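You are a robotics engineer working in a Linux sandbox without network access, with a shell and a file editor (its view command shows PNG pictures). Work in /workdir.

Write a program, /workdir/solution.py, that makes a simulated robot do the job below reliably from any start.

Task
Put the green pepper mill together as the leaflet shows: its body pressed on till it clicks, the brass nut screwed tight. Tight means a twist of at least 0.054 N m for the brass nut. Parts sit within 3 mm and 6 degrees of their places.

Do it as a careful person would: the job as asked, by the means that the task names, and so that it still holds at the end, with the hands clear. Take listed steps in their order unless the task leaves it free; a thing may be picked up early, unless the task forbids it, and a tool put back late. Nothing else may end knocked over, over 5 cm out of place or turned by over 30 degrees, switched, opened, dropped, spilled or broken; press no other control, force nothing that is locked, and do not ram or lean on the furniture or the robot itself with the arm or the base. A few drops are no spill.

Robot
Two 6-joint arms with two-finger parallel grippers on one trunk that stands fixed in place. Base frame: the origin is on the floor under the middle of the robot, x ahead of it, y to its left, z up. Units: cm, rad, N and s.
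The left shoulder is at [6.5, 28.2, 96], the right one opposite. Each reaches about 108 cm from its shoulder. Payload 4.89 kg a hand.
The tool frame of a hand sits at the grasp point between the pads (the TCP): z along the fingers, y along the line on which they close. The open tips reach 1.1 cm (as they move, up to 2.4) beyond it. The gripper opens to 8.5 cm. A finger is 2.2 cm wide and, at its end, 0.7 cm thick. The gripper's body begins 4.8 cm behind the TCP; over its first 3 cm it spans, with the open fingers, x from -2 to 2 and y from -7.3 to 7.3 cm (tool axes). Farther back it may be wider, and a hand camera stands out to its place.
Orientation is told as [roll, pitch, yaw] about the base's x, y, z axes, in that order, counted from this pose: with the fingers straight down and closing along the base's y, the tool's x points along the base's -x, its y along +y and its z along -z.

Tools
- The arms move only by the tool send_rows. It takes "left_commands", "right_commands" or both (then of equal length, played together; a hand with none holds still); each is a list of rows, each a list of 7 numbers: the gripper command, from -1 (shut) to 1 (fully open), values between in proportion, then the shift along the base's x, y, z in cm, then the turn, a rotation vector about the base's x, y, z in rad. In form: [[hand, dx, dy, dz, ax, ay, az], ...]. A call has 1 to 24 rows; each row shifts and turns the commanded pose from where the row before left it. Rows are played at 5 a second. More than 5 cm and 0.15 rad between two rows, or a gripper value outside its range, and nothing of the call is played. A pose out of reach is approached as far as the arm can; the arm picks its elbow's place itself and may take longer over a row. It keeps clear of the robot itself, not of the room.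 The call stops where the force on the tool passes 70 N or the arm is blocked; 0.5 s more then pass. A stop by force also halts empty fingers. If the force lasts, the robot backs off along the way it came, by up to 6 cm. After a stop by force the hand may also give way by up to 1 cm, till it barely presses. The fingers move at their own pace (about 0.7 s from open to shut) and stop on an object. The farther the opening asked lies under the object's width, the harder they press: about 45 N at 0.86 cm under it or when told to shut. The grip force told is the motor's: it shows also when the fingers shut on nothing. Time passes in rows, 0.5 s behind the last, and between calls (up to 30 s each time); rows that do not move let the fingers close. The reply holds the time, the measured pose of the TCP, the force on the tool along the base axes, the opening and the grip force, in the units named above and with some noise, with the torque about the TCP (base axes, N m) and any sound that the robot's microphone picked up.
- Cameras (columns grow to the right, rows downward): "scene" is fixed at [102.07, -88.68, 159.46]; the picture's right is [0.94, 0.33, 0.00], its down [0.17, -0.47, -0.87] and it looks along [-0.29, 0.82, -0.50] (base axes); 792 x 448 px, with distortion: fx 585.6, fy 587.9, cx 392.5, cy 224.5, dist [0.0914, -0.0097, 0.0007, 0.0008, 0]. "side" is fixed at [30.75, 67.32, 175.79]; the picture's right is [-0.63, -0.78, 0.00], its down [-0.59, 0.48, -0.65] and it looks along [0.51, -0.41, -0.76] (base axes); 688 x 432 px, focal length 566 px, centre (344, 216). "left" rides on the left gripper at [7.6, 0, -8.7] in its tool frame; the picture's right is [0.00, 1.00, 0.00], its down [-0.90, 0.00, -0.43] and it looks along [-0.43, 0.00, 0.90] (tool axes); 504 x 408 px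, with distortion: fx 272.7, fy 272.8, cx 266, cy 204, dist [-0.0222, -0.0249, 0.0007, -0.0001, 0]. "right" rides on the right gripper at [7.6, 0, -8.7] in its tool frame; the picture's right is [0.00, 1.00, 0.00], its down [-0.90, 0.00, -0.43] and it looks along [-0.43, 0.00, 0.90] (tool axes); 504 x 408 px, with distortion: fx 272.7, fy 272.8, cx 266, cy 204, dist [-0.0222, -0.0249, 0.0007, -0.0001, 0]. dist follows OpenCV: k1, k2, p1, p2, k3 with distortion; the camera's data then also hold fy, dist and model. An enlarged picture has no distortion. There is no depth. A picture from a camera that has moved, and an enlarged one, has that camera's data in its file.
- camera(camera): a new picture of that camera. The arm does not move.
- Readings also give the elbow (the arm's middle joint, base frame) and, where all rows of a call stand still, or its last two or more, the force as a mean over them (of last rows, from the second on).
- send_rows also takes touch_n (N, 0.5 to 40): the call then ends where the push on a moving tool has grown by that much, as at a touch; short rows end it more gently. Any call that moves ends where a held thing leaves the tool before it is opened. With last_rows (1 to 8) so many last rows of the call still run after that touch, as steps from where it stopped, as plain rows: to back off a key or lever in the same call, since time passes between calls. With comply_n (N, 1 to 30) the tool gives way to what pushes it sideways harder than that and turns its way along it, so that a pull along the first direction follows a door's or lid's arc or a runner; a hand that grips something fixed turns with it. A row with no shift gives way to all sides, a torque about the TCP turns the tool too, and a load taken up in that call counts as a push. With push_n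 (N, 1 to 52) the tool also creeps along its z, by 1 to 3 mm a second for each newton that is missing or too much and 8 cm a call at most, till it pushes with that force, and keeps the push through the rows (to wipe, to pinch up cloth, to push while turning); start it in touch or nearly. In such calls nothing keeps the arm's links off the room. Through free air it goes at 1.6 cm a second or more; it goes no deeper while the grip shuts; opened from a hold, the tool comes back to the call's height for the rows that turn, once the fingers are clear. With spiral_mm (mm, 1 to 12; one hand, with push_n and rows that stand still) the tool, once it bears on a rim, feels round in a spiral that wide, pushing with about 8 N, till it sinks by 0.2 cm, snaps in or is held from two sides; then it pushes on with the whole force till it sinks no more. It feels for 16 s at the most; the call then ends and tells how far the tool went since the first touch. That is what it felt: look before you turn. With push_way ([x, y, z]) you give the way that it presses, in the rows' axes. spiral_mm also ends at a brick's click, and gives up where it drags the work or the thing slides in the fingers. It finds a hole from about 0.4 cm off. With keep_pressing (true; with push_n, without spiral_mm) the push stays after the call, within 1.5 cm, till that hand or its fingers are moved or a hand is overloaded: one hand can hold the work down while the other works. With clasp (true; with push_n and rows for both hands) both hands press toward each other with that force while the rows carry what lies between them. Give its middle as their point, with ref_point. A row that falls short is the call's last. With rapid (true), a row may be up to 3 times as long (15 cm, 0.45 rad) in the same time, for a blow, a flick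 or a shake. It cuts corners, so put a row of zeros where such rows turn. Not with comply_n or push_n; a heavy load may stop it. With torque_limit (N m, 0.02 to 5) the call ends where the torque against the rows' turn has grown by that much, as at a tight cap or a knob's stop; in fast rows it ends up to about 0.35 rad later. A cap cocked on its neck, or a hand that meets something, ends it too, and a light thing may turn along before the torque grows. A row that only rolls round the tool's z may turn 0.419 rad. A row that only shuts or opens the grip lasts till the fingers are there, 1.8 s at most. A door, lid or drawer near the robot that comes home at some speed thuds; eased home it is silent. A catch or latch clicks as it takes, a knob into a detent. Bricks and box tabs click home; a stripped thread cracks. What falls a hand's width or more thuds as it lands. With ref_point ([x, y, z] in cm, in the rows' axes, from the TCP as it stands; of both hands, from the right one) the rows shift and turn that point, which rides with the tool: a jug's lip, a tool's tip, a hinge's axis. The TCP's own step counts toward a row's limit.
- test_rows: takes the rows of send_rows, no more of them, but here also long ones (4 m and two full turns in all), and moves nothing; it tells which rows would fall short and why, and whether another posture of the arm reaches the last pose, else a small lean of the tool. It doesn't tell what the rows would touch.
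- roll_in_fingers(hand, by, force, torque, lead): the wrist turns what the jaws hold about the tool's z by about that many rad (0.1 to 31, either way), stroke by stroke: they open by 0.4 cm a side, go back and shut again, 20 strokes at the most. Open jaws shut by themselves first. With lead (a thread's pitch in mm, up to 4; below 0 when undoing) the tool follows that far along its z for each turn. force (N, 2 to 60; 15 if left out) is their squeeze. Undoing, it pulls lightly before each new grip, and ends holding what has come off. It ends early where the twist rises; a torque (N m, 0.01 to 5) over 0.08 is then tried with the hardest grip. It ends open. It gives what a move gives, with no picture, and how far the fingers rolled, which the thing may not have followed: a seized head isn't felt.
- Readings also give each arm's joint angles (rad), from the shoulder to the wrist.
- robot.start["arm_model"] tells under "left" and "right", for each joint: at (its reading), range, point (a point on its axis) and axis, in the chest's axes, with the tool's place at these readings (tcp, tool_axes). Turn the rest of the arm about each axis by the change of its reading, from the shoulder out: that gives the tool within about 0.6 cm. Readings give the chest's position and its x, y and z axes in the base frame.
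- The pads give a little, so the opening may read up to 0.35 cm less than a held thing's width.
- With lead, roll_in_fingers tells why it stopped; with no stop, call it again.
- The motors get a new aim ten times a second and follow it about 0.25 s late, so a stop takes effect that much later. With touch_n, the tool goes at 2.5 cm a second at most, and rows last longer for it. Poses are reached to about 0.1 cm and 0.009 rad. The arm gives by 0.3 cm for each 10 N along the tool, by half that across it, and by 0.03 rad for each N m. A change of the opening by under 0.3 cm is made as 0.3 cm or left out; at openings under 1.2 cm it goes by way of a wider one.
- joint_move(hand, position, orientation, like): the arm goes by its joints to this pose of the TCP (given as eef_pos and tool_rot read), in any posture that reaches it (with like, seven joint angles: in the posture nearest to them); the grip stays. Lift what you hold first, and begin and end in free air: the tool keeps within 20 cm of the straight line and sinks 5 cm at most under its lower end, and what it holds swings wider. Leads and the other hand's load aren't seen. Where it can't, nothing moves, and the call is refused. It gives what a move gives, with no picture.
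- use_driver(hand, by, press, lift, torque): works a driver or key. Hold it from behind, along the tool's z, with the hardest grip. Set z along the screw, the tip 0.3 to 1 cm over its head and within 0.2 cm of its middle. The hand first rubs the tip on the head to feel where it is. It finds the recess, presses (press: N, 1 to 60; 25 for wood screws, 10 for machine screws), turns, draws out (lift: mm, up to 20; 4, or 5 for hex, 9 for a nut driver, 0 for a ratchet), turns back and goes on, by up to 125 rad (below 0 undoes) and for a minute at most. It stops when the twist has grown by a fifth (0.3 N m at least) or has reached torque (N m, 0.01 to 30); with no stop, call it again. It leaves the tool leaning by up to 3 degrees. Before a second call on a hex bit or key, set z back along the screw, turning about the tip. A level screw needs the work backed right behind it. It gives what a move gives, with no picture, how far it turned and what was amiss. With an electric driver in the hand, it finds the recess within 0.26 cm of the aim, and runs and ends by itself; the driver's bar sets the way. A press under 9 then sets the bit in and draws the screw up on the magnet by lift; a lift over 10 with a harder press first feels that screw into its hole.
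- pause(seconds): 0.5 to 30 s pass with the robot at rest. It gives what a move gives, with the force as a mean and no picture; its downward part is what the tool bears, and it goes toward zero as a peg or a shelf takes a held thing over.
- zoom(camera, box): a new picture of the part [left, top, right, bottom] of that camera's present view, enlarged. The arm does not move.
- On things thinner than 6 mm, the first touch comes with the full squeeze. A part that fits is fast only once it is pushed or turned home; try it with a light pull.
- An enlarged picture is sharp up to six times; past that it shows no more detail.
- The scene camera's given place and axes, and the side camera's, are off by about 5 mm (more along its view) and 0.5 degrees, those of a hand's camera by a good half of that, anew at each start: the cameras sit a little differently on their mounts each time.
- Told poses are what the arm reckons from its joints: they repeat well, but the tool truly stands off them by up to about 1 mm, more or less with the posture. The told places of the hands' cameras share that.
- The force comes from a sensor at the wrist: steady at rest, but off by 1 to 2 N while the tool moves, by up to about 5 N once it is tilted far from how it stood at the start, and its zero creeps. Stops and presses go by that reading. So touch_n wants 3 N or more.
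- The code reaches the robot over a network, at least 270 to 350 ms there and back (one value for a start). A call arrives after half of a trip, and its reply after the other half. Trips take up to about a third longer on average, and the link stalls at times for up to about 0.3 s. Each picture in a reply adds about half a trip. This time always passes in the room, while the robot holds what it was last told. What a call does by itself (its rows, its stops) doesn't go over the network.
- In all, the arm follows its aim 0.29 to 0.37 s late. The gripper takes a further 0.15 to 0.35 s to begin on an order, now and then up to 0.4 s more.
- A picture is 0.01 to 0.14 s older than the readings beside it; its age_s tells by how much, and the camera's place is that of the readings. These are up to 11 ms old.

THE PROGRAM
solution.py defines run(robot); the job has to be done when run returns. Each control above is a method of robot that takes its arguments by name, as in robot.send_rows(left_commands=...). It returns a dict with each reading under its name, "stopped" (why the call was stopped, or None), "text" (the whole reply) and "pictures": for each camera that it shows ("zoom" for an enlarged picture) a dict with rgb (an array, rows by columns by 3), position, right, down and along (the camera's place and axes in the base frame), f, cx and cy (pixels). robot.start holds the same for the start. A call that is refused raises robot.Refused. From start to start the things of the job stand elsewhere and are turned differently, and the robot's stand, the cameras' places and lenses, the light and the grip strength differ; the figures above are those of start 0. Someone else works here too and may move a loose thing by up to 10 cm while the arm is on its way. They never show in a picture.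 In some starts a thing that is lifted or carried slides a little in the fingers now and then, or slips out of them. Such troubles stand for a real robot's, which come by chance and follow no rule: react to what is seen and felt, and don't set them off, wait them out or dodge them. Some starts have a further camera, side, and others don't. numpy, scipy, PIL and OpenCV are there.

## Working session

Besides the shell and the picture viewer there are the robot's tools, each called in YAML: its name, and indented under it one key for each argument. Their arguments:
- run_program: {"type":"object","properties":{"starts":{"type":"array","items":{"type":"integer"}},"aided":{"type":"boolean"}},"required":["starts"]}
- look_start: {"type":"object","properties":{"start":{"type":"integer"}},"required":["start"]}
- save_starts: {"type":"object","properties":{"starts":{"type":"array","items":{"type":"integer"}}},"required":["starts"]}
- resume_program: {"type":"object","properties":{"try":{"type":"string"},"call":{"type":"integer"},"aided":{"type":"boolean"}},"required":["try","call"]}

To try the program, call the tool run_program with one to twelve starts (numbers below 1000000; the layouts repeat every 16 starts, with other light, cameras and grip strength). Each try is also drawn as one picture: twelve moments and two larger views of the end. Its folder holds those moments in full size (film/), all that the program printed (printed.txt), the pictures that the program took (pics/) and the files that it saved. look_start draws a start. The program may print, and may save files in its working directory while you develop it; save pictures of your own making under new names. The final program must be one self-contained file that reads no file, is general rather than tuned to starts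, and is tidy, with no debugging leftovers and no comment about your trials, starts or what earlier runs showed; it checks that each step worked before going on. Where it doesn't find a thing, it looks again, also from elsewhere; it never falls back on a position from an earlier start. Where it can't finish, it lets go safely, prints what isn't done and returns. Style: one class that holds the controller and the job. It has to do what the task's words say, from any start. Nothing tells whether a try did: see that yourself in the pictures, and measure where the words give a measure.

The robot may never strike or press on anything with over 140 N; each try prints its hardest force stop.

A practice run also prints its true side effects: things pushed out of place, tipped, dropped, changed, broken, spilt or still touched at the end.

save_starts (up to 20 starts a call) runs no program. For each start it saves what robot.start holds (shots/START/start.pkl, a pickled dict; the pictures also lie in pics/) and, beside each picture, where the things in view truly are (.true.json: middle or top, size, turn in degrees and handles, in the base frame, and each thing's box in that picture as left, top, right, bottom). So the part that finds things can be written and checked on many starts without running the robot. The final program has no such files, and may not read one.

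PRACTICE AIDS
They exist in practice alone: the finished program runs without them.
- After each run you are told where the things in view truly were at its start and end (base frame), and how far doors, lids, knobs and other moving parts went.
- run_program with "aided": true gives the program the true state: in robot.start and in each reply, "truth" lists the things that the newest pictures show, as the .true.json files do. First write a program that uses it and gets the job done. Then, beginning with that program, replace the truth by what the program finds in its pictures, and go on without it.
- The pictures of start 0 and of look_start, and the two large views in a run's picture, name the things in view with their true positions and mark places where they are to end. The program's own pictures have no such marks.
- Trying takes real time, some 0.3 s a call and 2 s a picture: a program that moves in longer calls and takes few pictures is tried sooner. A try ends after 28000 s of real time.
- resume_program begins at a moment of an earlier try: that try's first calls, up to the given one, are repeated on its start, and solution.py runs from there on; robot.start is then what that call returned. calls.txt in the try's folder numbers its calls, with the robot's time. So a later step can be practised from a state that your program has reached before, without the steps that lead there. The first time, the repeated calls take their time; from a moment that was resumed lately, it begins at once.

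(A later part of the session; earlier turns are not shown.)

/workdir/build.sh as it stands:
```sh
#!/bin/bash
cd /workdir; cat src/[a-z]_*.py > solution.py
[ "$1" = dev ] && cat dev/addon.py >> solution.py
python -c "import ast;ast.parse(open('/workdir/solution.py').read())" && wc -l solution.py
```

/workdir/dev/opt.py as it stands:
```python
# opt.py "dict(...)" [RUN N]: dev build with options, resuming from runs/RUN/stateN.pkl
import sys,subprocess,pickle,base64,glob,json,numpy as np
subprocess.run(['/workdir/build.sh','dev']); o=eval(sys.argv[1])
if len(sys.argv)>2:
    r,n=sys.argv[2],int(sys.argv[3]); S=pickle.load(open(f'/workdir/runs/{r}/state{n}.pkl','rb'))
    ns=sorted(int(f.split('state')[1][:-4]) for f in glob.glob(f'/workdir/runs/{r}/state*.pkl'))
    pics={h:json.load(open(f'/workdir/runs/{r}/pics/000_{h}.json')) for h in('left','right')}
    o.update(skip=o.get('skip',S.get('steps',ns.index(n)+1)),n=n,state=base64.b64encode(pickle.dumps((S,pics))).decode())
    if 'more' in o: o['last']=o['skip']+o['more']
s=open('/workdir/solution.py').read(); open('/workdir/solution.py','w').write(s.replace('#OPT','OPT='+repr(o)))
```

```bash
cd /workdir && cat src/h_look.py
```

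```text
    # ------------------------------------------------------------- looking

    def in_picture(self, hand, tools, points):
        """Pixel places, in the hand camera's own picture, of points seen from tool poses."""
        lens = self.robot.start["pictures"][hand]
        seen = mapped(self.mount[hand] @ inverted(tools), points)
        slopes = np.clip(seen[..., :2] / np.maximum(seen[..., 2:], 1), -1.1, 1.1)
        squared, (k1, k2) = dot(slopes, slopes)[..., None], lens.get("dist", (0, 0))[:2]
        return slopes * (1 + k1 * squared + k2 * squared ** 2) * lens["f"] + [lens["cx"], lens["cy"]]

    def picture_size(self, hand):
        return np.array(self.robot.start["pictures"][hand]["rgb"].shape[1::-1])

    def load_solids(self, hand, tool):
        return [solid for name, held in [self.held.get(hand, (None, None))] if name
                for solid in solids_of({name: tool @ held})]

    def under_counter(self):
        return [box(shift(self.edge + 40), (40, 200, self.level - 0.5))]

    def eye(self, hand, tools):
        return (tools @ inverted(self.mount[hand]))[..., :3, 3]

    def look(self, hand, points=None, margin=0.8):
        """A picture from a hand's camera, enlarged to some points or else of all that it sees."""
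        size = self.picture_size(hand)
        centre = half = size / 2
        if points is not None:
            pixels = self.in_picture(hand, self.tool(hand), np.vstack([points + margin * way for way in np.eye(3)]
                                                                      + [points - margin * way for way in np.eye(3)]))
            low, high = np.clip(pixels.min(0), 0, size), np.clip(pixels.max(0), 0, size)
            half = half * np.clip(max((high - low) / size), 1 / 6, 1)
            centre = np.clip((low + high) / 2, half, size - half)
        picture = self.robot.zoom(camera=hand, box=np.round([*(centre - half), *(centre + half)]).astype(int).tolist())
        picture = picture["pictures"]["zoom"]
        view = {key: picture[key] for key in ("rgb", "f", "cx", "cy")}
        view.update(told=camera_pose(picture), opening=self.opening(hand))
        self.correct(hand, view)
        self.bias[hand] = view["tool"][:3, 3] - self.reading[hand + "_eef_pos"]
        return view

    def correct(self, hand, view):
        """Give a view the camera's true pose, as far as it is known."""
        pose = shift(z=self.height_error[hand]) @ view["told"] @ self.camera_error[hand]
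        tool = pose @ self.mount[hand]
        view.update(pose=pose, tool=tool, hiders=hand_solids(tool, view["opening"]) + self.load_solids(hand, tool))
        view["counter tones"] = self.counter_tones.get(hand)

    def visibility(self, hand, tool, targets):
        """The share of the targets' outsides that a hand's camera would see from a tool pose."""
        points = outline_of(targets)
        pixels = self.in_picture(hand, tool, points)
        seen = ((pixels > 8) & (pixels < self.picture_size(hand) - 8)).all(-1)
        lines = points[:, None] + (self.eye(hand, tool) - points)[:, None] * np.linspace(0.03, 0.9, 36)[:, None]
        others = without(self.things, *targets, *(name for name, _ in self.held.values()))
        hiders = hand_solids(tool, self.opening(hand)) + self.load_solids(hand, tool)
        for solid in hiders + solids_of(others) + self.furniture + self.under_counter():
            seen &= distance(lines, solid).min(1) > 0
        return seen.mean()

    def go_to_see(self, hand, targets, near, ranges=(24, 30), unlike=None, lowest=0.0):
        """Bring the camera to where it sees the targets well: near one tool pose, from another side than a second."""
        points = outline_of(targets)
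        centre = (points.min(0) + points.max(0)) / 2
        stances = [near - shift(*near[:3, 3]) + np.eye(4)]
        stances += [pointing(tilt, azimuth) for tilt in (0, 20, 40) for azimuth in range(0, 360, 30)]
        sights = [inverted(self.mount[hand]) @ shift(*(far * unit(np.array([across, down, 1]))))
                  for far in ranges for across in (-0.4, 0, 0.4) for down in (-0.15, 0.15, 0.4)]
        tools = np.array([shift(*centre) @ stance @ shift(*-sight[:3, 3]) for stance in stances for sight in sights])
        joints = joints_for(SIDE[hand], tools)
        costs = length((joints - joints_for(SIDE[hand], near)) * JOINT_LEVER)
        costs += 60 * length(rotation_between(tools, near)) + 25 * self.travel_risk(hand, joints)
        costs += 400 * (np.minimum(tools[:, 2, 3], self.eye(hand, tools)[:, 2]) < lowest)
        if unlike is not None:
            apart = length(unit(self.eye(hand, tools) - centre) - unit(self.eye(hand, unlike) - centre))
            costs += 400 * np.maximum(0.6 - apart, 0)
        best = (400.0, None)
        for k in np.argsort(costs):
            if costs[k] < best[0]:
                best = min(best, (costs[k] + 150 * (1 - self.visibility(hand, tools[k], targets)), k))
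        require(best[1] is not None, f"the {hand} hand finds no place to look from")
        self.go(hand, tools[best[1]])

    def overview(self, hand):
        """Pictures of the whole counter from above."""
        views = []
        for x, y, tilt, azimuth in SURVEY:
            self.go(hand, shift(x, y * SIDE[hand], SURVEY_HEIGHT) @ pointing(tilt, azimuth * SIDE[hand]))
            views.append(self.look(hand))
        return views

    def calibrate_hand(self, hand):
        """Find how the camera sits, from the counter's grain and from the open fingers."""
        self.park(OTHER[hand])
        self.set_opening(hand, FULL_OPENING)
        views = self.overview(hand)
        self.camera_error[hand], level, agreeing = calibrate(views, self.level)
        require(agreeing > 40, f"the {hand} camera can't measure the counter")
        if not self.counter_tones:
            self.level = level
        self.height_error[hand] = self.level - level
        grid = level_grid(np.arange(68, 88, 0.5), np.arange(-20, 20, 0.5), self.level)
        self.counter_tones[hand] = np.median(np.concatenate(
            [values[valid] for values, valid in (from_above(view, tones(view), grid) for view in views)]), 0)
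        tool = self.tool(hand)
        fingers = self.look(hand, mapped(tool, np.reshape(PAD_LINES, (-1, 3))), margin=0.8)
        found, support = fit(wire_shape(PAD_LINES), fingers["tool"], [dict(fingers, hiders=())],
                             (0.4, 0.4, 0.4, 0, 0, 0))
        found = found if support > 0.5 else tool
        found[:3, :3] = tool[:3, :3]
        self.mount[hand] = inverted(fingers["pose"]) @ found
        for view in views:
            self.correct(hand, view)
        return views

    def map_counter(self):
        """Calibrate both cameras, and find the counter, what stands round it, and every part."""
        views = [view for hand in ("right", "left") for view in self.calibrate_hand(hand)]
        bare = colour_map(views, "counter", self.level)
        self.edge, self.free_counter = counter_edge(bare), open_counter(bare)
        self.counter = [box(shift(self.edge + 39, 0, self.level / 2), (40, 200, self.level / 2))]
        self.fence_off(self.edge)
        leaflet = leaflet_pose(views, self.level, self.edge)
        if leaflet is not None:
            self.furniture.append(wedge(leaflet, *LEAFLET))
        self.take_stock("left", views)

    def fence_off(self, rearmost):
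        """Keep the hands from the back of the counter, where other things stand, except as far as the parts lie."""
        self.furniture[:2] = [box(shift(max(self.edge + back, rearmost + room) + 20, 0, self.level), (20, 200, height))
                              for back, room, height in ((30, 1.5, 6.5), (38, 6, 30))]

    def take_stock(self, hand, views=()):
        """Find the mill and all loose parts; for those that one hand doesn't find, the other looks too."""
        self.unseen = [name for name in SEARCH_ORDER if name not in self.built[1:]]
        for hand, views in ((hand, views), (OTHER[hand], ())):
            if self.unseen:
                self.park(OTHER[hand])
                views = views or self.overview(hand)
                rack = rack_pose(views, self.level)
                if rack is not None:
                    self.things["rack"] = rack
                for name in list(self.unseen):
                    if self.identify(hand, name, views):
                        self.unseen.remove(name)
        missing = [name for name in self.unseen if name not in self.things]
        require(not missing, f"the {' and the '.join(missing)} can't be seen")
        self.fence_off(outline_of(without(self.things, "rack"))[:, 0].max())

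    def group(self, name, pose):
        """The poses of a part and, with the foot, of all that is built on it."""
        return {part: pose @ shift(z=SEAT[part]) for part in self.built} if name in self.built else {name: pose}

    def site(self):
        return shift(*self.things["foot"][:3, 3])

    def seat(self, name):
        return self.things["foot"] @ shift(z=SEAT[name])

    def mill(self):
        return self.group("foot", self.things["foot"])

    def is_on_mill(self, name, pose):
        if name == "foot" or not self.built or "foot" not in self.things:
            return False
        return length((middle(name, pose) - self.things["foot"][:3, 3])[:2]) < 2

    def fit_part(self, name, pose, views, reach, tipping=0.0):
        """(pose, support) of a part near a pose; it stays at rest unless it may tip."""
        parts = self.group(name, np.eye(4))
        turning = min(0.2 * reach, 0.14) if is_lying(pose) or "shaft" in parts else 0.0
        lengthwise = reach * (4 if name == "shaft" and is_lying(pose) else 1)
        pivot = shift(*middle(name, pose)) @ turn("z", np.arctan2(pose[1, 2], pose[0, 2]))
        others = without(apart_from(self.things, name, pose), *parts, *(part for part, _ in self.held.values()))
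        hiders = solids_of(others) + self.under_counter()
        if name == "spring" and not tipping:
            return fit_coils(pose, views, reach, hiders)
        return fit(turned_shape(*((part, place[2, 3]) for part, place in parts.items())), pose, views,
                   (lengthwise, reach, 0.1 + tipping, tipping, tipping, turning), pivot, hiders)

    def guesses(self, name, views):
        """For each place where a part may be, the poses that it may have there."""
        on_mill = name in self.things and self.is_on_mill(name, self.things[name])
        if name in self.things and not on_mill:
            yield [self.things[name]]
        lying = [rest for rest in rests(name) if is_lying(rest)]
        for _, x, y, yaw in sightings(views, "body" if name == "foot" and "body" in self.built else name, self.level):
            if name in self.built:
                poses = [np.eye(4)]
            elif yaw is not None:
                poses = [turn("z", way) @ shift(ahead) @ rest for ahead in (0, -1.8, 1.8) for rest in lying
                         for way in (yaw, yaw + np.pi)]
            elif name == "shaft":
                poses = [shift(z=SHAFT_IN_RACK) @ turn("z", way) for way in np.radians([0, 22, 45, 67])]
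            else:
                poses = [rest for rest in rests(name) if not is_lying(rest)]
                ways = AZIMUTHS[7:18:2] if name == "spring" else AZIMUTHS[::2]
                poses += [turn("z", way) @ rest for rest in lying for way in ways if name != "body"]
            poses = [shift(x, y, self.level) @ pose for pose in poses]
            if self.is_vacant(name, poses[0]) and not self.is_on_mill(name, poses[0]):
                yield poses
        if on_mill:
            yield [shift(z=height) @ self.seat(name) for height in (0, 0.8)]

    def is_vacant(self, name, pose):
        """Whether a part can be at this pose: on the counter, and not inside another thing that was seen."""
        taken = solids_of(without(self.things, "rack", *self.unseen, *self.group(name, pose))) + self.furniture[1:]
        point = middle(name, pose)
        free = point[0] > self.edge - 1 and all(distance(point, solid) > 0 for solid in taken)
        return free or self.is_on_mill(name, pose)

    def sure(self, name):
        """The support that leaves no doubt about a part, or about the mill so far."""
        return SURE[name if name not in self.built[:-1] else "mill"]

    def add_view(self, hand, target, views, margin):
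        """Add a close picture of a place, from a new side."""
        if views or self.visibility(hand, self.tool(hand), target) < 0.9:
            self.go_to_see(hand, target, self.tool(hand), (38, 44), views[0]["tool"] if views else None,
                           lowest=self.level + SHAFT_TIP + 5)
        views.append(self.look(hand, outline_of(target), margin))

    def examine(self, hand, name, poses, views):
        """Look at a place once more; gives (support, pose) of the guess that fits best there."""
        target, best = self.group(name, poses[0]), (0.0, poses[0])
        reach = 1.4 if "body" in target else 0.6
        self.add_view(hand, target, views, 1 + 2 * reach)
        for count, pose in enumerate(poses):
            for share in (1, 0.5):
                pose, support = self.fit_part(name, pose, views, share * reach, 0.15 * self.is_on_mill(name, pose))
            if self.is_vacant(name, pose):
                likely = not is_lying(pose) if name == "nut" else lean(pose) < 10
                best = max(best, (support + 0.05 * likely, pose), key=first)
            if count and best[0] > self.sure(name) and name != "shaft" and len(views) == 1:
                break
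        return best

    def examine_propped(self, hand, name, poses, views):
        """(support, pose) of a part at a place, from two sides, if it need not rest flat on the counter."""
        if len(views) < 2:
            self.add_view(hand, {name: poses[0]}, views, 2.8)
        best = (0.0, poses[0])
        for pose in (propped for pose in poses for propped in propped_poses(name, pose, self.level)):
            for reach, tipping in ((0.8, 0.25), (0.3, 0.1)):
                pose, support = self.fit_part(name, pose, views, reach, tipping)
            if self.is_vacant(name, pose) and grounded(name, pose, self.level)[2, 3] < pose[2, 3] + 0.4:
                best = max(best, (support, pose), key=first)
        return best

    def identify(self, hand, name, views):
        """Look closely at the places where a part may be; tells whether it was found."""
        best, sure, places = (0.0, None), self.sure(name), []
        for poses in self.guesses(name, views):
            close = []
            support, pose = self.examine(hand, name, poses, close)
            if name in LOOK_ALIKE and support > 0.75 * sure and (is_lying(pose) or support < 0.72):
                support, pose = self.examine(hand, name, poses, close)
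            best = max(best, (support, pose), key=first)
            places.append((poses, close))
            if support > sure:
                break
        if best[0] < 0.85 * sure and name not in (*self.built, "spring"):
            for poses, close in places[:3]:
                support, pose = self.examine_propped(hand, name, poses, close)
                if support > max(best[0] + 0.08, 0.85 * sure):
                    best = support, pose
                    break
        if best[0] > 0.75 * sure:
            self.things.update(self.group(name, best[1]))
        return best[0] > 0.75 * sure

    def track(self, hand, name, views, reach):
        """Add a picture of a loose part, or of the mill so far, to those taken; tells whether it is there."""
        views.append(self.look(hand, outline_of(self.group(name, self.things[name])), margin=0.6 + reach))
        tipping = 0.1 * self.is_on_mill(name, self.things[name])
        pose, support = self.fit_part(name, self.things[name], views, reach, tipping)
        if name in ("ring", "nut") and not tipping:
            centre, half_turn = shift(*middle(name, pose)), turn("z" if is_lying(pose) else "x", np.pi)
            end_for_end, rival = self.fit_part(name, centre @ half_turn @ inverted(centre) @ pose, views, reach)
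            if rival > support + 0.07:
                self.things[name] = end_for_end
                return False
        _, support = self.fit_part(name, pose, views[-1:], 0.02, 0.05 * tipping)
        if support < 0.55 * self.sure(name):
            return False
        self.things.update(self.group(name, pose))
        return True

    def sees_mill(self, hand):
        """Whether one look shows the mill where it was measured."""
        view = self.look(hand, outline_of(self.mill()), margin=1.2)
        pose, support = self.fit_part("foot", self.things["foot"], [view], 0.3)
        return support > self.sure("foot") and length((pose - self.things["foot"])[:3, 3]) < 0.6

    def locate_mill(self, hand, near):
        """Measure the mill's place from two sides; if it has been moved, look round for it first."""
        for last_try in (False, True):
            before, views = self.things["foot"], []
            for reach in (0.5, 0.2):
                self.go_to_see(hand, self.mill(), near, unlike=views[0]["tool"] if views else None)
                if not self.track(hand, "foot", views, reach):
                    break
            else:
                return
            require(not last_try and self.identify(hand, "foot", [self.look(hand)]), "the mill isn't where it was")
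            near = shift(*(self.things["foot"] - before)[:3, 3]) @ near

    def picture_of_hold(self, hand, margin=0.8):
        name, held = self.held[hand]
        points = outline_of({name: np.eye(4)}) * [1, 1, min(1, 8 / HEIGHT[name])]
        view = self.look(hand, mapped(self.tool(hand) @ held, points), margin)
        others = apart_from(self.things, name, view["tool"] @ held)
        view["hiders"] = hand_solids(view["tool"], view["opening"]) + solids_of(others)
        return view

    def learn_hold(self, hand):
        """Note how a part that has just been gripped looks between the fingers."""
        if self.held[hand][0] == "spring":
            return
        view, (name, held) = self.picture_of_hold(hand), self.held[hand]
        shape = turned_shape((name, 0.0))
        pose, _ = fit(shape, view["tool"] @ held, [view], (0.02, 0.04, 0.02, 0.004, 0.004, 0.004), view["tool"])
        self.held[hand], self.imprint = (name, inverted(view["tool"]) @ pose), imprint(shape, pose, view)

    def check_hold(self, hand):
        """See how the held part sits now: as before, slid along its axis, or slid and turned between the pads."""
        if self.held[hand][0] == "spring":
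            return
        view, (name, held) = self.picture_of_hold(hand), self.held[hand]
        fits = [fit(self.imprint, view["tool"] @ held, [view], spread, view["tool"] @ contact(name, held))
                for spread in (KEPT, SLID, SWUNG)]
        pose, support = fits[np.argmax(np.nan_to_num([support for _, support in fits]) - [0, 0.05, 0.12])]
        self.held[hand] = name, inverted(view["tool"]) @ pose
        if not support > 0.58:
            self.find_hold(hand)

    def find_hold(self, hand):
        """Search a wider picture for a held part that has slid or swung far."""
        view, (name, held) = self.picture_of_hold(hand, 3.5), self.held[hand]
        pose, pivot = view["tool"] @ held, view["tool"] @ contact(name, held)
        guesses = [(pivot @ turn("y", angle) @ inverted(pivot) @ pose, SWUNG) for angle in (0, 0.35, -0.35, 0.7, -0.7)]
        guesses += [(shift(*far * way) @ pose, spread) for far in (0.8, 1.6, 2.4, 3.2) for way, spread in
                    ((pose[:3, 2], SLID), (-pose[:3, 2], SLID), (-UP, SWUNG))]
        shape = turned_shape((name, 0.0))
        fits = [fit(shape, guess, [view], spread, pivot) for guess, spread in [(pose, KEPT), *guesses]]
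        handicaps = [0] + [0.05 if spread == SLID else 0.1 for _, spread in guesses]
        pose, support = fits[np.argmax(np.nan_to_num([support for _, support in fits]) - handicaps)]
        if support > 0.35:
            self.held[hand] = name, inverted(view["tool"]) @ pose
            self.learn_hold(hand)
```

```bash
cd /workdir && cat src/i_steps.py
```

```text
    # ------------------------------------------------------------ handling

    def approach(self, hand, name, tool):
        require(self.slide(hand, tool, 0.5, touch_n=6), f"the hand met something on its way to the {name}")

    def grip(self, hand, name, width, gently=False):
        self.set_opening(hand, width - SQUEEZE if gently else 0.0)
        excess = self.opening(hand) - width
        require(-0.45 < excess < (0.9 if name == "body" else 0.45) and self.reading[hand + "_grip_force"] > 8,
                f"the fingers didn't get the {name}")

    def pick(self, hand, name, hold):
        """Take a loose part with the tool at hold in the part's frame, and lift it."""
        self.approaches[hand, name].append((self.things[name] @ hold)[:3, 2])
        self.park(OTHER[hand])
        self.set_opening(hand, width_in(name, hold) + self.slack())
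        ready, views, gone = hold @ shift(z=-BACK_OFF), [], f"the {name} isn't where it was"
        self.go_to_see(hand, {name: self.things[name]}, self.things[name] @ ready, (18, 24), self.things[name] @ hold)
        require(self.track(hand, name, views, 0.6), gone)
        self.go(hand, self.things[name] @ ready)
        require(self.track(hand, name, views, 0.3), gone)
        self.slide(hand, self.things[name] @ ready)
        self.approach(hand, name, self.things[name] @ hold)
        require(self.track(hand, name, views, 0.1), gone)
        self.slide(hand, self.things[name] @ hold)
        self.grip(hand, name, width_in(name, hold), gently=name in ("spring", "guide", "top", "nut"))
        held = inverted(self.tool(hand)) @ self.things[name]
        self.held[hand] = name, shift(y=-middle(name, held)[1]) @ held
        self.learn_hold(hand)
        self.lift(hand)

    def lift(self, hand):
        """Raise the held part clear of the counter or of the mill."""
        name, held = self.held[hand]
        pose = self.tool(hand) @ held
        clear = self.level + (SEAT[name] + rise_at_mill(name) if self.is_on_mill(name, pose) else 4)
        self.slide(hand, shift(z=max((grounded(name, pose, clear) - pose)[2, 3], 0)) @ self.tool(hand))

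    def lower(self, hand, goal, stages):
        """Lower the held part to a pose, in stages (height, step), until it touches; gives how far above it stopped."""
        def move(height, step):
            return self.slide(hand, shift(z=height) @ goal @ inverted(self.held[hand][1]), step, touch_n=4)

        for count, stage in enumerate(stage for stage in stages if stage[0] < self.height_over(hand, goal) - 0.2):
            if not count or stage == stages[-1]:
                self.check_hold(hand)
                move(self.height_over(hand, goal), 0.2)
            if not move(*stage):
                break
        return self.height_over(hand, goal)

    def height_over(self, hand, goal):
        return (self.tool(hand) @ self.held[hand][1])[2, 3] - goal[2, 3]

    def feel_for_hole(self, hand, goal):
        """Press the held part lightly down the hole's chamfer, or else feel round for it; gives the height left."""
        for search in ({}, {"spiral_mm": 4 if self.held[hand][0] == "shaft" else 2}):
            if 0.3 < self.height_over(hand, goal) < 1.5:
                self.send(hand, np.zeros((8, 6)), push_n=7, push_way=[0, 0, -1], **search)
        return max(self.height_over(hand, goal), 0.0)

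    def release(self, hand):
        """Open the fingers and draw the hand back."""
        name, held = self.held.pop(hand)
        self.things[name] = self.tool(hand) @ held
        self.set_opening(hand, self.opening(hand) + self.slack())
        self.slide(hand, self.tool(hand) @ shift(z=-BACK_OFF))

    def put_down(self, hand, goal):
        """Set the held part on the counter."""
        self.check_hold(hand)
        name, held = self.held[hand]
        risk, above = self.best_placing(hand, name, inverted(held), shift(z=0.7) @ goal, self.things, False)
        require(risk < RISKY, f"the {name} can't be set down there")
        goal = shift(z=-0.7) @ above
        self.carry(hand, shift(z=4) @ goal)
        short = self.lower(hand, goal, [(1.5, 0.5), (-1.0, 0.12)])
        if name == "shaft" and short > 0 and not is_lying(goal):
            short = self.feel_for_hole(hand, goal)
        allowed = {"shaft": 0.45, "spring": SPRING_SLIDE}.get(name, 0.95)
        require(abs(short) < allowed, f"the {name} didn't come to rest where it should")
        self.release(hand)
        self.things[name] = goal
        require(self.track(hand, name, [], 0.3), f"the {name} didn't stay where it was put")

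    def put_on(self, hand):
        """Lower the held part to its seat on the mill."""
        self.check_hold(hand)
        name, held = self.held[hand]
        risk, seat = self.best_placing(hand, name, inverted(held), self.seat(name), self.things, True)
        require(risk < RISKY, f"the {name} can't be put on as it is held")
        yaw, rise = heading(seat), rise_at_mill(name)

        def goal(ahead=0.0, aside=0.0, twist=0.0):
            return self.site() @ turn("z", yaw) @ shift(ahead, aside, SEAT[name]) @ turn("z", twist)

        self.carry(hand, shift(z=rise) @ goal())
        if not self.sees_mill(hand):
            self.locate_mill(hand, self.tool(hand))
            require(name != "shaft" or not self.stands_badly(), "the foot stands badly now")
            self.carry(hand, shift(z=rise) @ goal())
        stages = [(rise, 0.5), (rise - 2, 0.5), (max(rise - 5, 1.5), 0.15), (1.5, 0.5), (-0.35, 0.12)]
        for offset in TWISTS if name == "top" else NUDGES:
            short, allowed = self.lower(hand, goal(*offset), stages), SPRING_SLIDE if name == "spring" else 0.3
            if name in ("shaft", "ring", "body", "guide") and short > allowed:
                short, allowed = self.feel_for_hole(hand, goal()), 0.18
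            require(short > -0.28, f"there is no seat under the {name}")
            require(short < 3.2, f"the {name} doesn't go onto the shaft")
            if short < allowed:
                return self.release(hand)
            self.slide(hand, shift(z=max(0.5, 1.5 - short)) @ self.tool(hand))
        raise RuntimeError(f"the {name} stays {short:.1f} cm above its seat")

    def is_seated(self, hand, name):
        """Look whether a part that was let go on the mill sits in its place; it counts as built if so."""
        seat = self.site() @ turn("z", heading(self.things[name])) @ shift(z=SEAT[name])
        view = self.look(hand, outline_of({name: seat}))
        pose, support = self.fit_part(name, seat, [view], 0.1, tipping=0.02 if name == "shaft" else 0.06)
        if support < 0.65 * SURE[name] or lean(pose) > 5 or length(middle(name, pose) - middle(name, seat)) > 0.4:
            return False
        self.built.append(name)
        if name == "shaft":
            self.things["foot"] = seat @ shift(z=-SEAT[name])
        self.things[name] = self.seat(name)
        return True

    # ------------------------------------------------------------- the job

    def place_foot(self):
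        """Leave the foot where it stands if the mill can be built there, or else move it to a better site."""
        stands = lean(self.things["foot"]) < 5 and self.things["foot"][2, 3] < self.level + 0.6
        best = (self.site_risk(self.site()) - 3 if stands else np.inf, None, None, None)
        for spot in self.free_spots("foot", self.things, 16):
            risk, hand, hold = self.best_way("foot", self.things, shift(*spot), on_mill=False)
            if hand:
                best = min(best, (risk + self.site_risk(shift(*spot)), hand, hold, shift(*spot)), key=first)
        _, hand, hold, site = best
        require(hand or stands, "no hand can get at the foot")
        if hand:
            self.pick(hand, "foot", hold)
            self.put_down(hand, site)
        self.built, self.planned_risk = ["foot"], self.site_risk(self.site())

    def stands_badly(self):
        return self.site_risk(self.site()) > self.planned_risk + 10

    def make_way(self, name):
        """Move or turn a part, or else a neighbour of it or of the mill, so that it can be brought to its seat.

        Where there is no such move, narrower gaps round the hand are allowed for this step; then the mill gives way.
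        """
        def remoteness(part):
            return min(length(middle(part, self.things[part]) - middle(other, self.things[other])) + handicap
                       for other, handicap in ((name, 0), ("foot", 3)))

        neighbours = sorted(without(self.things, "rack", name, *self.built), key=remoteness)[:3]
        choices = [(name, STANDING), (name, LYING), *((part, STANDING) for part in neighbours)]
        plans = [(*choice, later) for later in ([SEATED], [STANDING, SEATED]) for choice in choices]
        if lean(self.things[name]) > 170:
            plans += [(name, UPSIDE_DOWN, [STANDING, SEATED]), (name, LYING, []), (name, UPSIDE_DOWN, [LYING])]
        moves = functools.lru_cache(lambda part, posture: self.moves(part, self.things, posture))
        best = (np.inf,)
        for rank, (part, posture, later) in enumerate(plans):
            for risk, hand, hold, goal in moves(part, posture) if best[0] > RISKY else ():
                if risk + rank + 6 < best[0]:
                    onward = self.onward_risk(name, {**self.things, part: goal}, later)
                    if onward < RISKY:
                        best = min(best, (risk + rank + onward, part, hand, hold, goal), key=first)
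        if best[1:]:
            _, part, hand, hold, goal = best
            self.pick(hand, part, hold)
            self.put_down(hand, goal)
        elif self.daring < MOST_DARING:
            self.daring = MOST_DARING
        else:
            self.shift_mill(name)

    def shift_mill(self, name):
        """Carry the mill, as far as it is built, out of the way of a part."""
        handle = "body" if "body" in self.built else "foot"
        _, hand, hold, site = self.best_shift(name, handle)
        require(hand, f"no hand can get at the {name}")
        self.seize(hand, handle, hold)
        start = self.site() @ hold
        if self.slide(hand, shift(z=MILL_LIFT) @ start, 0.4):
            self.slide(hand, shift(z=MILL_LIFT) @ site @ hold, 0.5, touch_n=6)
        travel = shift(*(self.tool(hand) - start)[:2, 3])
        self.slide(hand, shift(z=0.6) @ travel @ start, 0.4, touch_n=4)
        self.slide(hand, shift(z=-0.5) @ travel @ start, 0.12, touch_n=4)
        self.things.update(self.group("foot", travel @ self.things["foot"]))
        self.let_go(hand)
        self.locate_mill(hand, self.tool(hand))

    def seize(self, hand, name, hold):
        """Grip a part of the mill, with the tool at hold over its site."""
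        self.park(OTHER[hand])
        self.set_opening(hand, WIDTH[name] + self.slack() + 0.45 * (name == "top"))
        self.locate_mill(hand, self.site() @ hold @ shift(z=-BACK_OFF))
        self.go(hand, self.site() @ hold @ shift(z=-BACK_OFF))
        self.approach(hand, name, self.site() @ hold)
        self.grip(hand, name, WIDTH[name])

    def add(self, name):
        """Bring a part to its seat on the mill."""
        if self.is_on_mill(name, self.things[name]):
            hand = max(SIDE, key=lambda hand: self.tool(hand)[0, 3])
            self.locate_mill(hand, self.tool(hand))
            if self.is_seated(hand, name):
                return
        elif name == "shaft" and self.stands_badly():
            self.place_foot()
        for moves_left in (5, 4, 3, 2, 1, 0):
            _, hand, hold = self.best_way(name, self.things, self.seat(name))
            if hand:
                break
            require(moves_left, f"the {name} can't be brought to the mill")
            self.make_way(name)
        seat = self.best_placing(hand, name, hold, self.seat(name), self.things, True)[1]
        self.park(OTHER[hand])
        self.locate_mill(hand, shift(z=rise_at_mill(name)) @ seat @ hold)
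        require(length((self.seat(name) - seat)[:3, 3]) < 2, "the mill has been moved")
        self.pick(hand, name, hold)
        try:
            self.put_on(hand)
        except RuntimeError as trouble:
            if hand not in self.held or name == "spring":
                raise
            print(f"Trouble: {trouble}.")
            self.lift(hand)
            self.locate_mill(hand, self.tool(hand))
            self.put_on(hand)
        require(self.is_seated(hand, name), f"the {name} doesn't sit right")

    def press_body(self):
        """Press on the body's rim with two fingertips until it clicks."""
        site = self.site()
        _, hand, pose = self.best_press(site, self.things)
        require(hand, "no hand can press the body")
        self.park(OTHER[hand])
        self.set_opening(hand, PRESS_OPENING)
        self.locate_mill(hand, shift(z=PRESS_RISE) @ pose)
        pose = self.site() @ inverted(site) @ pose
        self.go(hand, shift(z=PRESS_RISE) @ pose)
        self.slide(hand, shift(z=0.7) @ pose, 0.5, touch_n=5)
        self.slide(hand, shift(z=-0.5) @ pose, 0.12, touch_n=4)
        on_rim = -0.45 < self.tool(hand)[2, 3] - pose[2, 3] < 0.6
        clicked = on_rim and any(self.push(hand, force) for force in (32, 42))
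        self.slide(hand, shift(z=PRESS_RISE) @ pose)
        require(clicked, "the body didn't click")

    def push(self, hand, force):
        self.send(hand, np.zeros((12, 6)), push_n=force, push_way=[0, 0, -1])
        return "snap" in self.reading["text"]

    def tighten(self):
        """Hold the top with one hand and screw the nut down with the other."""
        if not self.best_pair(self.site(), self.things)[1]:
            self.shift_mill("nut")
        site = self.site()
        _, hand, over, hold = self.best_pair(site, self.things)
        require(hand, "the two hands can't both reach the mill")
        over, hold, holder = shift(z=-SEAT["nut"]) @ inverted(site) @ over, inverted(site) @ hold, OTHER[hand]
        self.seize(holder, "top", hold)
        self.set_opening(hand, WIDTH["nut"] + SLACK)
        self.screw_nut(hand, over)
        self.let_go(holder)

    def find_nut(self, hand, over, heights):
        """Measure the nut's place from these heights over it, with the fingers open."""
        views, nut = [], self.things["nut"]
        for height in heights:
            self.slide(hand, shift(*nut[:3, 3] + height * UP) @ over, 0.5, touch_n=5)
            views.append(self.look(hand, outline_of({"nut": nut})))
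            nut, _ = fit(turned_shape(("nut", 0.0)), nut, views, (0.2, 0.2, 0.25, 0, 0, 0))
        self.things["nut"] = nut

    def screw_nut(self, hand, over):
        """Run the nut down, feel that it is tight, and turn the shaft back to the middle of its play in the top."""
        self.go(hand, shift(*self.things["nut"][:3, 3] + NUT_RISE * UP) @ over)
        self.find_nut(hand, over, (NUT_RISE, 0.3))
        self.slide(hand, shift(*self.things["nut"][:3, 3]) @ over)
        rolls = (self.act("roll_in_fingers", hand=hand, by=31.0, force=15, torque=0.08, lead=PITCH) for _ in range(6))
        require(any("twist" in str(roll["stopped"]) for roll in rolls), "the nut turns without getting tight")
        self.grip(hand, "nut", WIDTH["nut"])
        slack = self.twist(hand, 0.0)
        torques = (self.twist(hand, -0.06) - slack for _ in range(12))
        torque = next((torque for torque in torques if torque > 0.1), None)
        require(torque, "the nut doesn't feel tight")
        self.twist(hand, GRIP_GIVE * min(torque, 0.16) + SQUARE_PLAY)
        self.set_opening(hand, WIDTH["nut"] + SLACK)
        before = self.things["nut"][2, 3]
        self.things["nut"] = shift(z=-NUT_TRAVEL) @ self.things["nut"]
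        self.find_nut(hand, over, (0.3, NUT_RISE))
        require(self.things["nut"][2, 3] < max(before, self.things["foot"][2, 3] + SEAT["nut"] + 0.1) - NUT_TRAVEL / 2,
                "the nut hasn't come down")

    def twist(self, hand, angle):
        """Turn the tool about the vertical; gives the torque on it after that."""
        count = 1 + int(abs(angle) / 0.1)
        self.send(hand, [[0, 0, 0, 0, 0, angle / count]] * count + [[0] * 6] * 4)
        return self.reading[hand + "_torque"][2]

    def let_go(self, hand):
        """Open the fingers a little, and draw the hand back."""
        self.set_opening(hand, self.opening(hand) + self.slack())
        self.slide(hand, self.tool(hand) @ shift(z=-BACK_OFF), 1.0)

    def put_away(self, hand):
        """Set the held part down: back where it was, or else on a free spot."""
        self.lift(hand)
        self.check_hold(hand)
        name, held = self.held[hand]
        places = [(cost, goal) for cost, posture in ((0.0, STANDING), (5.0, LYING), (10.0, UPSIDE_DOWN))
                  for goal in self.resting_places(name, self.things, posture)]
        if name in self.things and not self.is_on_mill(name, self.things[name]):
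            places.append((0.0, self.things[name]))
        costs = [cost + self.best_placing(hand, name, inverted(held), shift(z=0.7) @ goal, self.things, False)[0]
                 for cost, goal in places]
        for k in np.argsort(costs)[:3]:
            try:
                return self.put_down(hand, places[k][1])
            except RuntimeError:
                if hand not in self.held:
                    return
                self.lift(hand)
        self.leave(hand)

    def leave(self, hand):
        """Lower the held part right where it is until it rests on something, and let go of it."""
        name = self.held[hand][0]
        self.slide(hand, shift(z=self.level - self.tool(hand)[2, 3]) @ self.tool(hand), 0.5, touch_n=4)
        self.release(hand)
        if not self.is_on_mill(name, self.things[name]):
            self.things[name] = grounded(name, self.things[name], self.level)

    def clear_hands(self):
        """Set down what is held, and take both hands away."""
        for hand in sorted(SIDE, key=lambda hand: -self.tool(hand)[2, 3]):
            if hand in self.held:
                self.put_away(hand)
            elif self.tool(hand)[2, 3] < self.level + SHAFT_TIP + 4:
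                self.let_go(hand)
        for hand in SIDE:
            self.park(hand)

    def attempt(self, step, *arguments):
        """Do a step; if it fails, clear the hands, find everything anew and try again."""
        for count in range(ATTEMPTS):
            try:
                if count:
                    self.clear_hands()
                    self.daring = MOST_DARING if count > 2 else self.daring
                    if step not in (self.map_counter, self.clear_hands):
                        self.take_stock("right" if count % 2 else "left")
                return step(*arguments)
            except Exception as trouble:
                print(f"Trouble: {trouble}.")
        raise RuntimeError("no attempt is left")

    def assemble(self):
        steps = [("find the parts", self.map_counter), ("place the foot", self.place_foot)]
        for name in ORDER:
            steps.append((f"put on the {name}", self.add, name))
            if name == "body":
                steps.append(("press the body home", self.press_body))
        steps.append(("tighten the nut", self.tighten))
        try:
            while steps:
                self.attempt(*steps[0][1:])
                steps, self.daring = steps[1:], 1.0
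        except RuntimeError:
            print("Not done: " + ", ".join(step[0] for step in steps) + ".")
        try:
            self.attempt(self.clear_hands)
        except RuntimeError:
            print("Not done: take the hands away.")


def run(robot):
    MillAssembler(robot).assemble()
```

```bash
cd /workdir && python dev/opt.py "dict(flip=['nut'])"
```

```text
2184 solution.py
```

run_program:
  starts: [173,164,174,175]
  aided: true

```text
start 173: the program ran to its end; ended at 1088 s after 509 calls; force stops 0; side effects: gm nut on the floor; picture: runs/060_start173/film.png
truly, at the start (base frame, cm): mill foot middle [81.6, 1.8, 91.3], turned 61.0 degrees; mill shaft middle [85.2, -11.8, 99.7], turned -90.0 degrees; grinding ring middle [75.4, -14.4, 90.9], turned 110.0 degrees; mill spring middle [67.5, 7.6, 91.2], turned 136.0 degrees; shaft guide middle [68.8, 13.7, 91.3], turned 69.0 degrees; green mill top middle [71.7, -5.2, 92.2], turned 33.0 degrees; green mill body middle [79.4, 14.1, 92.7], turned -53.0 degrees; brass nut middle [68.3, 3.0, 90.8], turned -119.0 degrees; leaflet middle [76.9, 44.3, 103.3], turned -90.0 degrees
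truly, at the end (base frame, cm): mill foot middle [68.4, -12.7, 91.3], turned 61.0 degrees; mill shaft middle [68.4, -12.6, 99.6], turned -76.0 degrees; grinding ring middle [68.4, -12.6, 92.5], turned 23.0 degrees; mill spring middle [68.3, -12.6, 94.4], turned 155.0 degrees; shaft guide middle [68.4, -12.6, 102.9], turned 28.0 degrees; green mill top middle [68.4, -12.6, 105.3], turned 107.0 degrees; green mill body middle [68.4, -12.7, 97.2], turned 124.0 degrees; brass nut middle [69.8, 10.0, 1.1], turned -180.0 degrees
truly, parts that move: salt mill head turns from 0 (shut) to 360 (open) degrees: 0 at the start, 0 to 0 on the way, 0 at the end; salt mill nut turns from 0 (shut) to 180 (open) degrees: 0 at the start, 0 to 0 on the way, 0 at the end; kettle switch turns from 0 (shut) to 14 (open) degrees: 0 at the start, 0 to 0 on the way, 0 at the end; kitchen scale tare button slides from 0 (shut) to 2 (open) mm: -0 at the start, -0 to -0 on the way, -0 at the end
Trouble: the body slipped out of the fingers.
Trouble: the guide isn't where it was.
Trouble: the nut slipped out of the fingers.
Trouble: the nut can't be seen.
Trouble: the nut can't be seen.
Trouble: the nut can't be seen.
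Trouble: the nut can't be seen.
Not done: put on the nut, tighten the nut.

start 164: the program ran to its end; ended at 1060 s after 453 calls; force stops 0; side effects: none; picture: runs/060_start164/film.png
truly, at the start (base frame, cm): mill foot middle [82.7, 0.9, 91.3], turned 141.0 degrees; mill shaft middle [82.0, -15.8, 99.7], turned -126.0 degrees; grinding ring middle [80.2, -7.2, 90.9], turned 165.0 degrees; mill spring middle [83.5, 8.2, 91.2], turned -85.0 degrees; shaft guide middle [70.9, 17.3, 91.3], turned 174.0 degrees; green mill top middle [72.0, -12.0, 92.2], turned -112.0 degrees; green mill body middle [84.6, 15.1, 92.7], turned -169.0 degrees; brass nut middle [73.1, 4.2, 90.8], turned -156.0 degrees; shaft rack middle [81.9, -15.8, 90.9], turned -126.0 degrees; leaflet middle [83.0, 44.0, 103.3], turned -90.0 degrees; dish cloth middle [81.7, -33.2, 90.1], its own corners [[69.6, -20.8, 90.3], [69.1, -44.5, 90.1], [93.0, -45.1, 90.1], [93.5, -21.4, 90.1]], 100% lying open
truly, at the end (base frame, cm): mill foot middle [73.7, -2.9, 91.3], turned 171.0 degrees; mill shaft middle [73.7, -2.9, 99.6], turned -116.0 degrees; grinding ring middle [73.7, -2.9, 92.5], turned 31.0 degrees; mill spring middle [73.7, -2.9, 94.4], turned -153.0 degrees; shaft guide middle [73.7, -2.9, 102.9], turned 163.0 degrees; green mill top middle [73.7, -2.8, 105.3], turned -116.0 degrees; green mill body middle [73.7, -2.9, 97.2], turned 151.0 degrees; brass nut middle [73.7, -2.9, 108.3], turned 97.0 degrees
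truly, parts that move: salt mill head turns from 0 (shut) to 360 (open) degrees: 0 at the start, 0 to 0 on the way, 0 at the end; salt mill nut turns from 0 (shut) to 180 (open) degrees: 0 at the start, 0 to 0 on the way, 0 at the end; kitchen scale tare button slides from 0 (shut) to 2 (open) mm: -0 at the start, -0 to -0 on the way, -0 at the end
Trouble: the nut isn't where it was.

start 174: the program ran to its end; ended at 1070 s after 514 calls; force stops 0; side effects: none; picture: runs/060_start174/film.png
truly, at the start (base frame, cm): mill foot middle [85.7, 5.9, 91.3], turned -87.0 degrees; mill shaft middle [86.0, -5.0, 99.7], turned -64.0 degrees; grinding ring middle [73.5, -10.5, 90.9], turned 54.0 degrees; mill spring middle [79.5, -14.3, 91.2], turned 60.0 degrees; shaft guide middle [74.6, 2.0, 91.3], turned -92.0 degrees; green mill top middle [76.1, 16.8, 92.2], turned -19.0 degrees; green mill body middle [85.1, 16.5, 92.7], turned 83.0 degrees; brass nut middle [78.8, 10.5, 90.8], turned 86.0 degrees; leaflet middle [81.0, 44.6, 103.3], turned -94.0 degrees; dish cloth middle [81.7, -33.2, 90.1], its own corners [[69.6, -20.8, 90.3], [69.1, -44.5, 90.1], [93.0, -45.1, 90.1], [93.5, -21.4, 90.1]], 100% lying open
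truly, at the end (base frame, cm): mill foot middle [72.7, -4.1, 91.3], turned -87.0 degrees; mill shaft middle [72.7, -4.1, 99.6], turned -61.0 degrees; grinding ring middle [72.7, -4.1, 92.5], turned 9.0 degrees; mill spring middle [72.8, -4.0, 94.4], turned 64.0 degrees; shaft guide middle [72.7, -4.1, 102.9], turned -78.0 degrees; green mill top middle [72.7, -4.0, 105.3], turned -151.0 degrees; green mill body middle [72.7, -4.1, 97.2], turned 113.0 degrees; brass nut middle [113.1, -3.3, 91.1], turned 18.0 degrees
truly, parts that move: salt mill head turns from 0 (shut) to 360 (open) degrees: 0 at the start, 0 to 0 on the way, 0 at the end; salt mill nut turns from 0 (shut) to 180 (open) degrees: 0 at the start, 0 to 0 on the way, 0 at the end; kitchen scale tare button slides from 0 (shut) to 2 (open) mm: -0 at the start, -0 to -0 on the way, -0 at the end
Trouble: the body slipped out of the fingers.
Trouble: the nut isn't where it was.
Trouble: the nut slipped out of the fingers.
  return _methods._mean(a, axis=axis, dtype=dtype,
  ret = ret.dtype.type(ret / rcount)
Trouble: the nut slipped out of the fingers.
Trouble: no hand can get at the nut.
Trouble: no hand can get at the nut.
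Not done: put on the nut, tighten the nut.

start 175: the program ran to its end; ended at 908 s after 407 calls; force stops 0; side effects: none; picture: runs/060_start175/film.png
truly, at the start (base frame, cm): mill foot middle [77.7, -9.0, 91.3], turned -4.0 degrees; mill shaft middle [79.8, -17.5, 99.7], turned -90.0 degrees; grinding ring middle [68.9, -26.8, 90.9], turned 148.0 degrees; mill spring middle [69.3, -2.4, 91.2], turned -173.0 degrees; shaft guide middle [62.4, -14.7, 91.3], turned -97.0 degrees; green mill top middle [68.7, 7.4, 92.2], turned 8.0 degrees; green mill body middle [78.1, 6.9, 92.7], turned -175.0 degrees; brass nut middle [71.1, -18.0, 90.8], turned 110.0 degrees; dish cloth middle [71.7, -43.2, 90.1], its own corners [[59.6, -30.8, 90.3], [59.1, -54.4, 90.1], [83.0, -55.1, 90.1], [83.5, -31.4, 90.1]], 100% lying open; shaft rack middle [79.8, -17.5, 90.9], turned -90.0 degrees
truly, at the end (base frame, cm): mill foot middle [77.7, -9.0, 91.3], turned -4.0 degrees; mill shaft middle [77.7, -9.0, 99.6], turned -82.0 degrees; grinding ring middle [77.7, -9.0, 92.5], turned 147.0 degrees; mill spring middle [77.8, -9.1, 94.4], turned 147.0 degrees; shaft guide middle [77.7, -9.0, 102.9], turned -112.0 degrees; green mill top middle [77.7, -9.0, 105.3], turned 8.0 degrees; green mill body middle [77.7, -9.0, 97.2], turned -152.0 degrees; brass nut middle [77.7, -9.0, 108.3], turned 88.0 degrees; leaflet middle [71.1, 33.1, 103.3], turned -90.0 degrees
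truly, parts that move: salt mill nut turns from 0 (shut) to 180 (open) degrees: 0 at the start, 0 to 0 on the way, 0 at the end; salt mill head turns from 0 (shut) to 360 (open) degrees: 0 at the start, 0 to 0 on the way, 0 at the end; kitchen scale tare button slides from 0 (shut) to 2 (open) mm: -0 at the start, -0 to -0 on the way, -0 at the end
Trouble: the guide isn't where it was.
Trouble: the guide slipped out of the fingers.
Trouble: the nut slipped out of the fingers.
```

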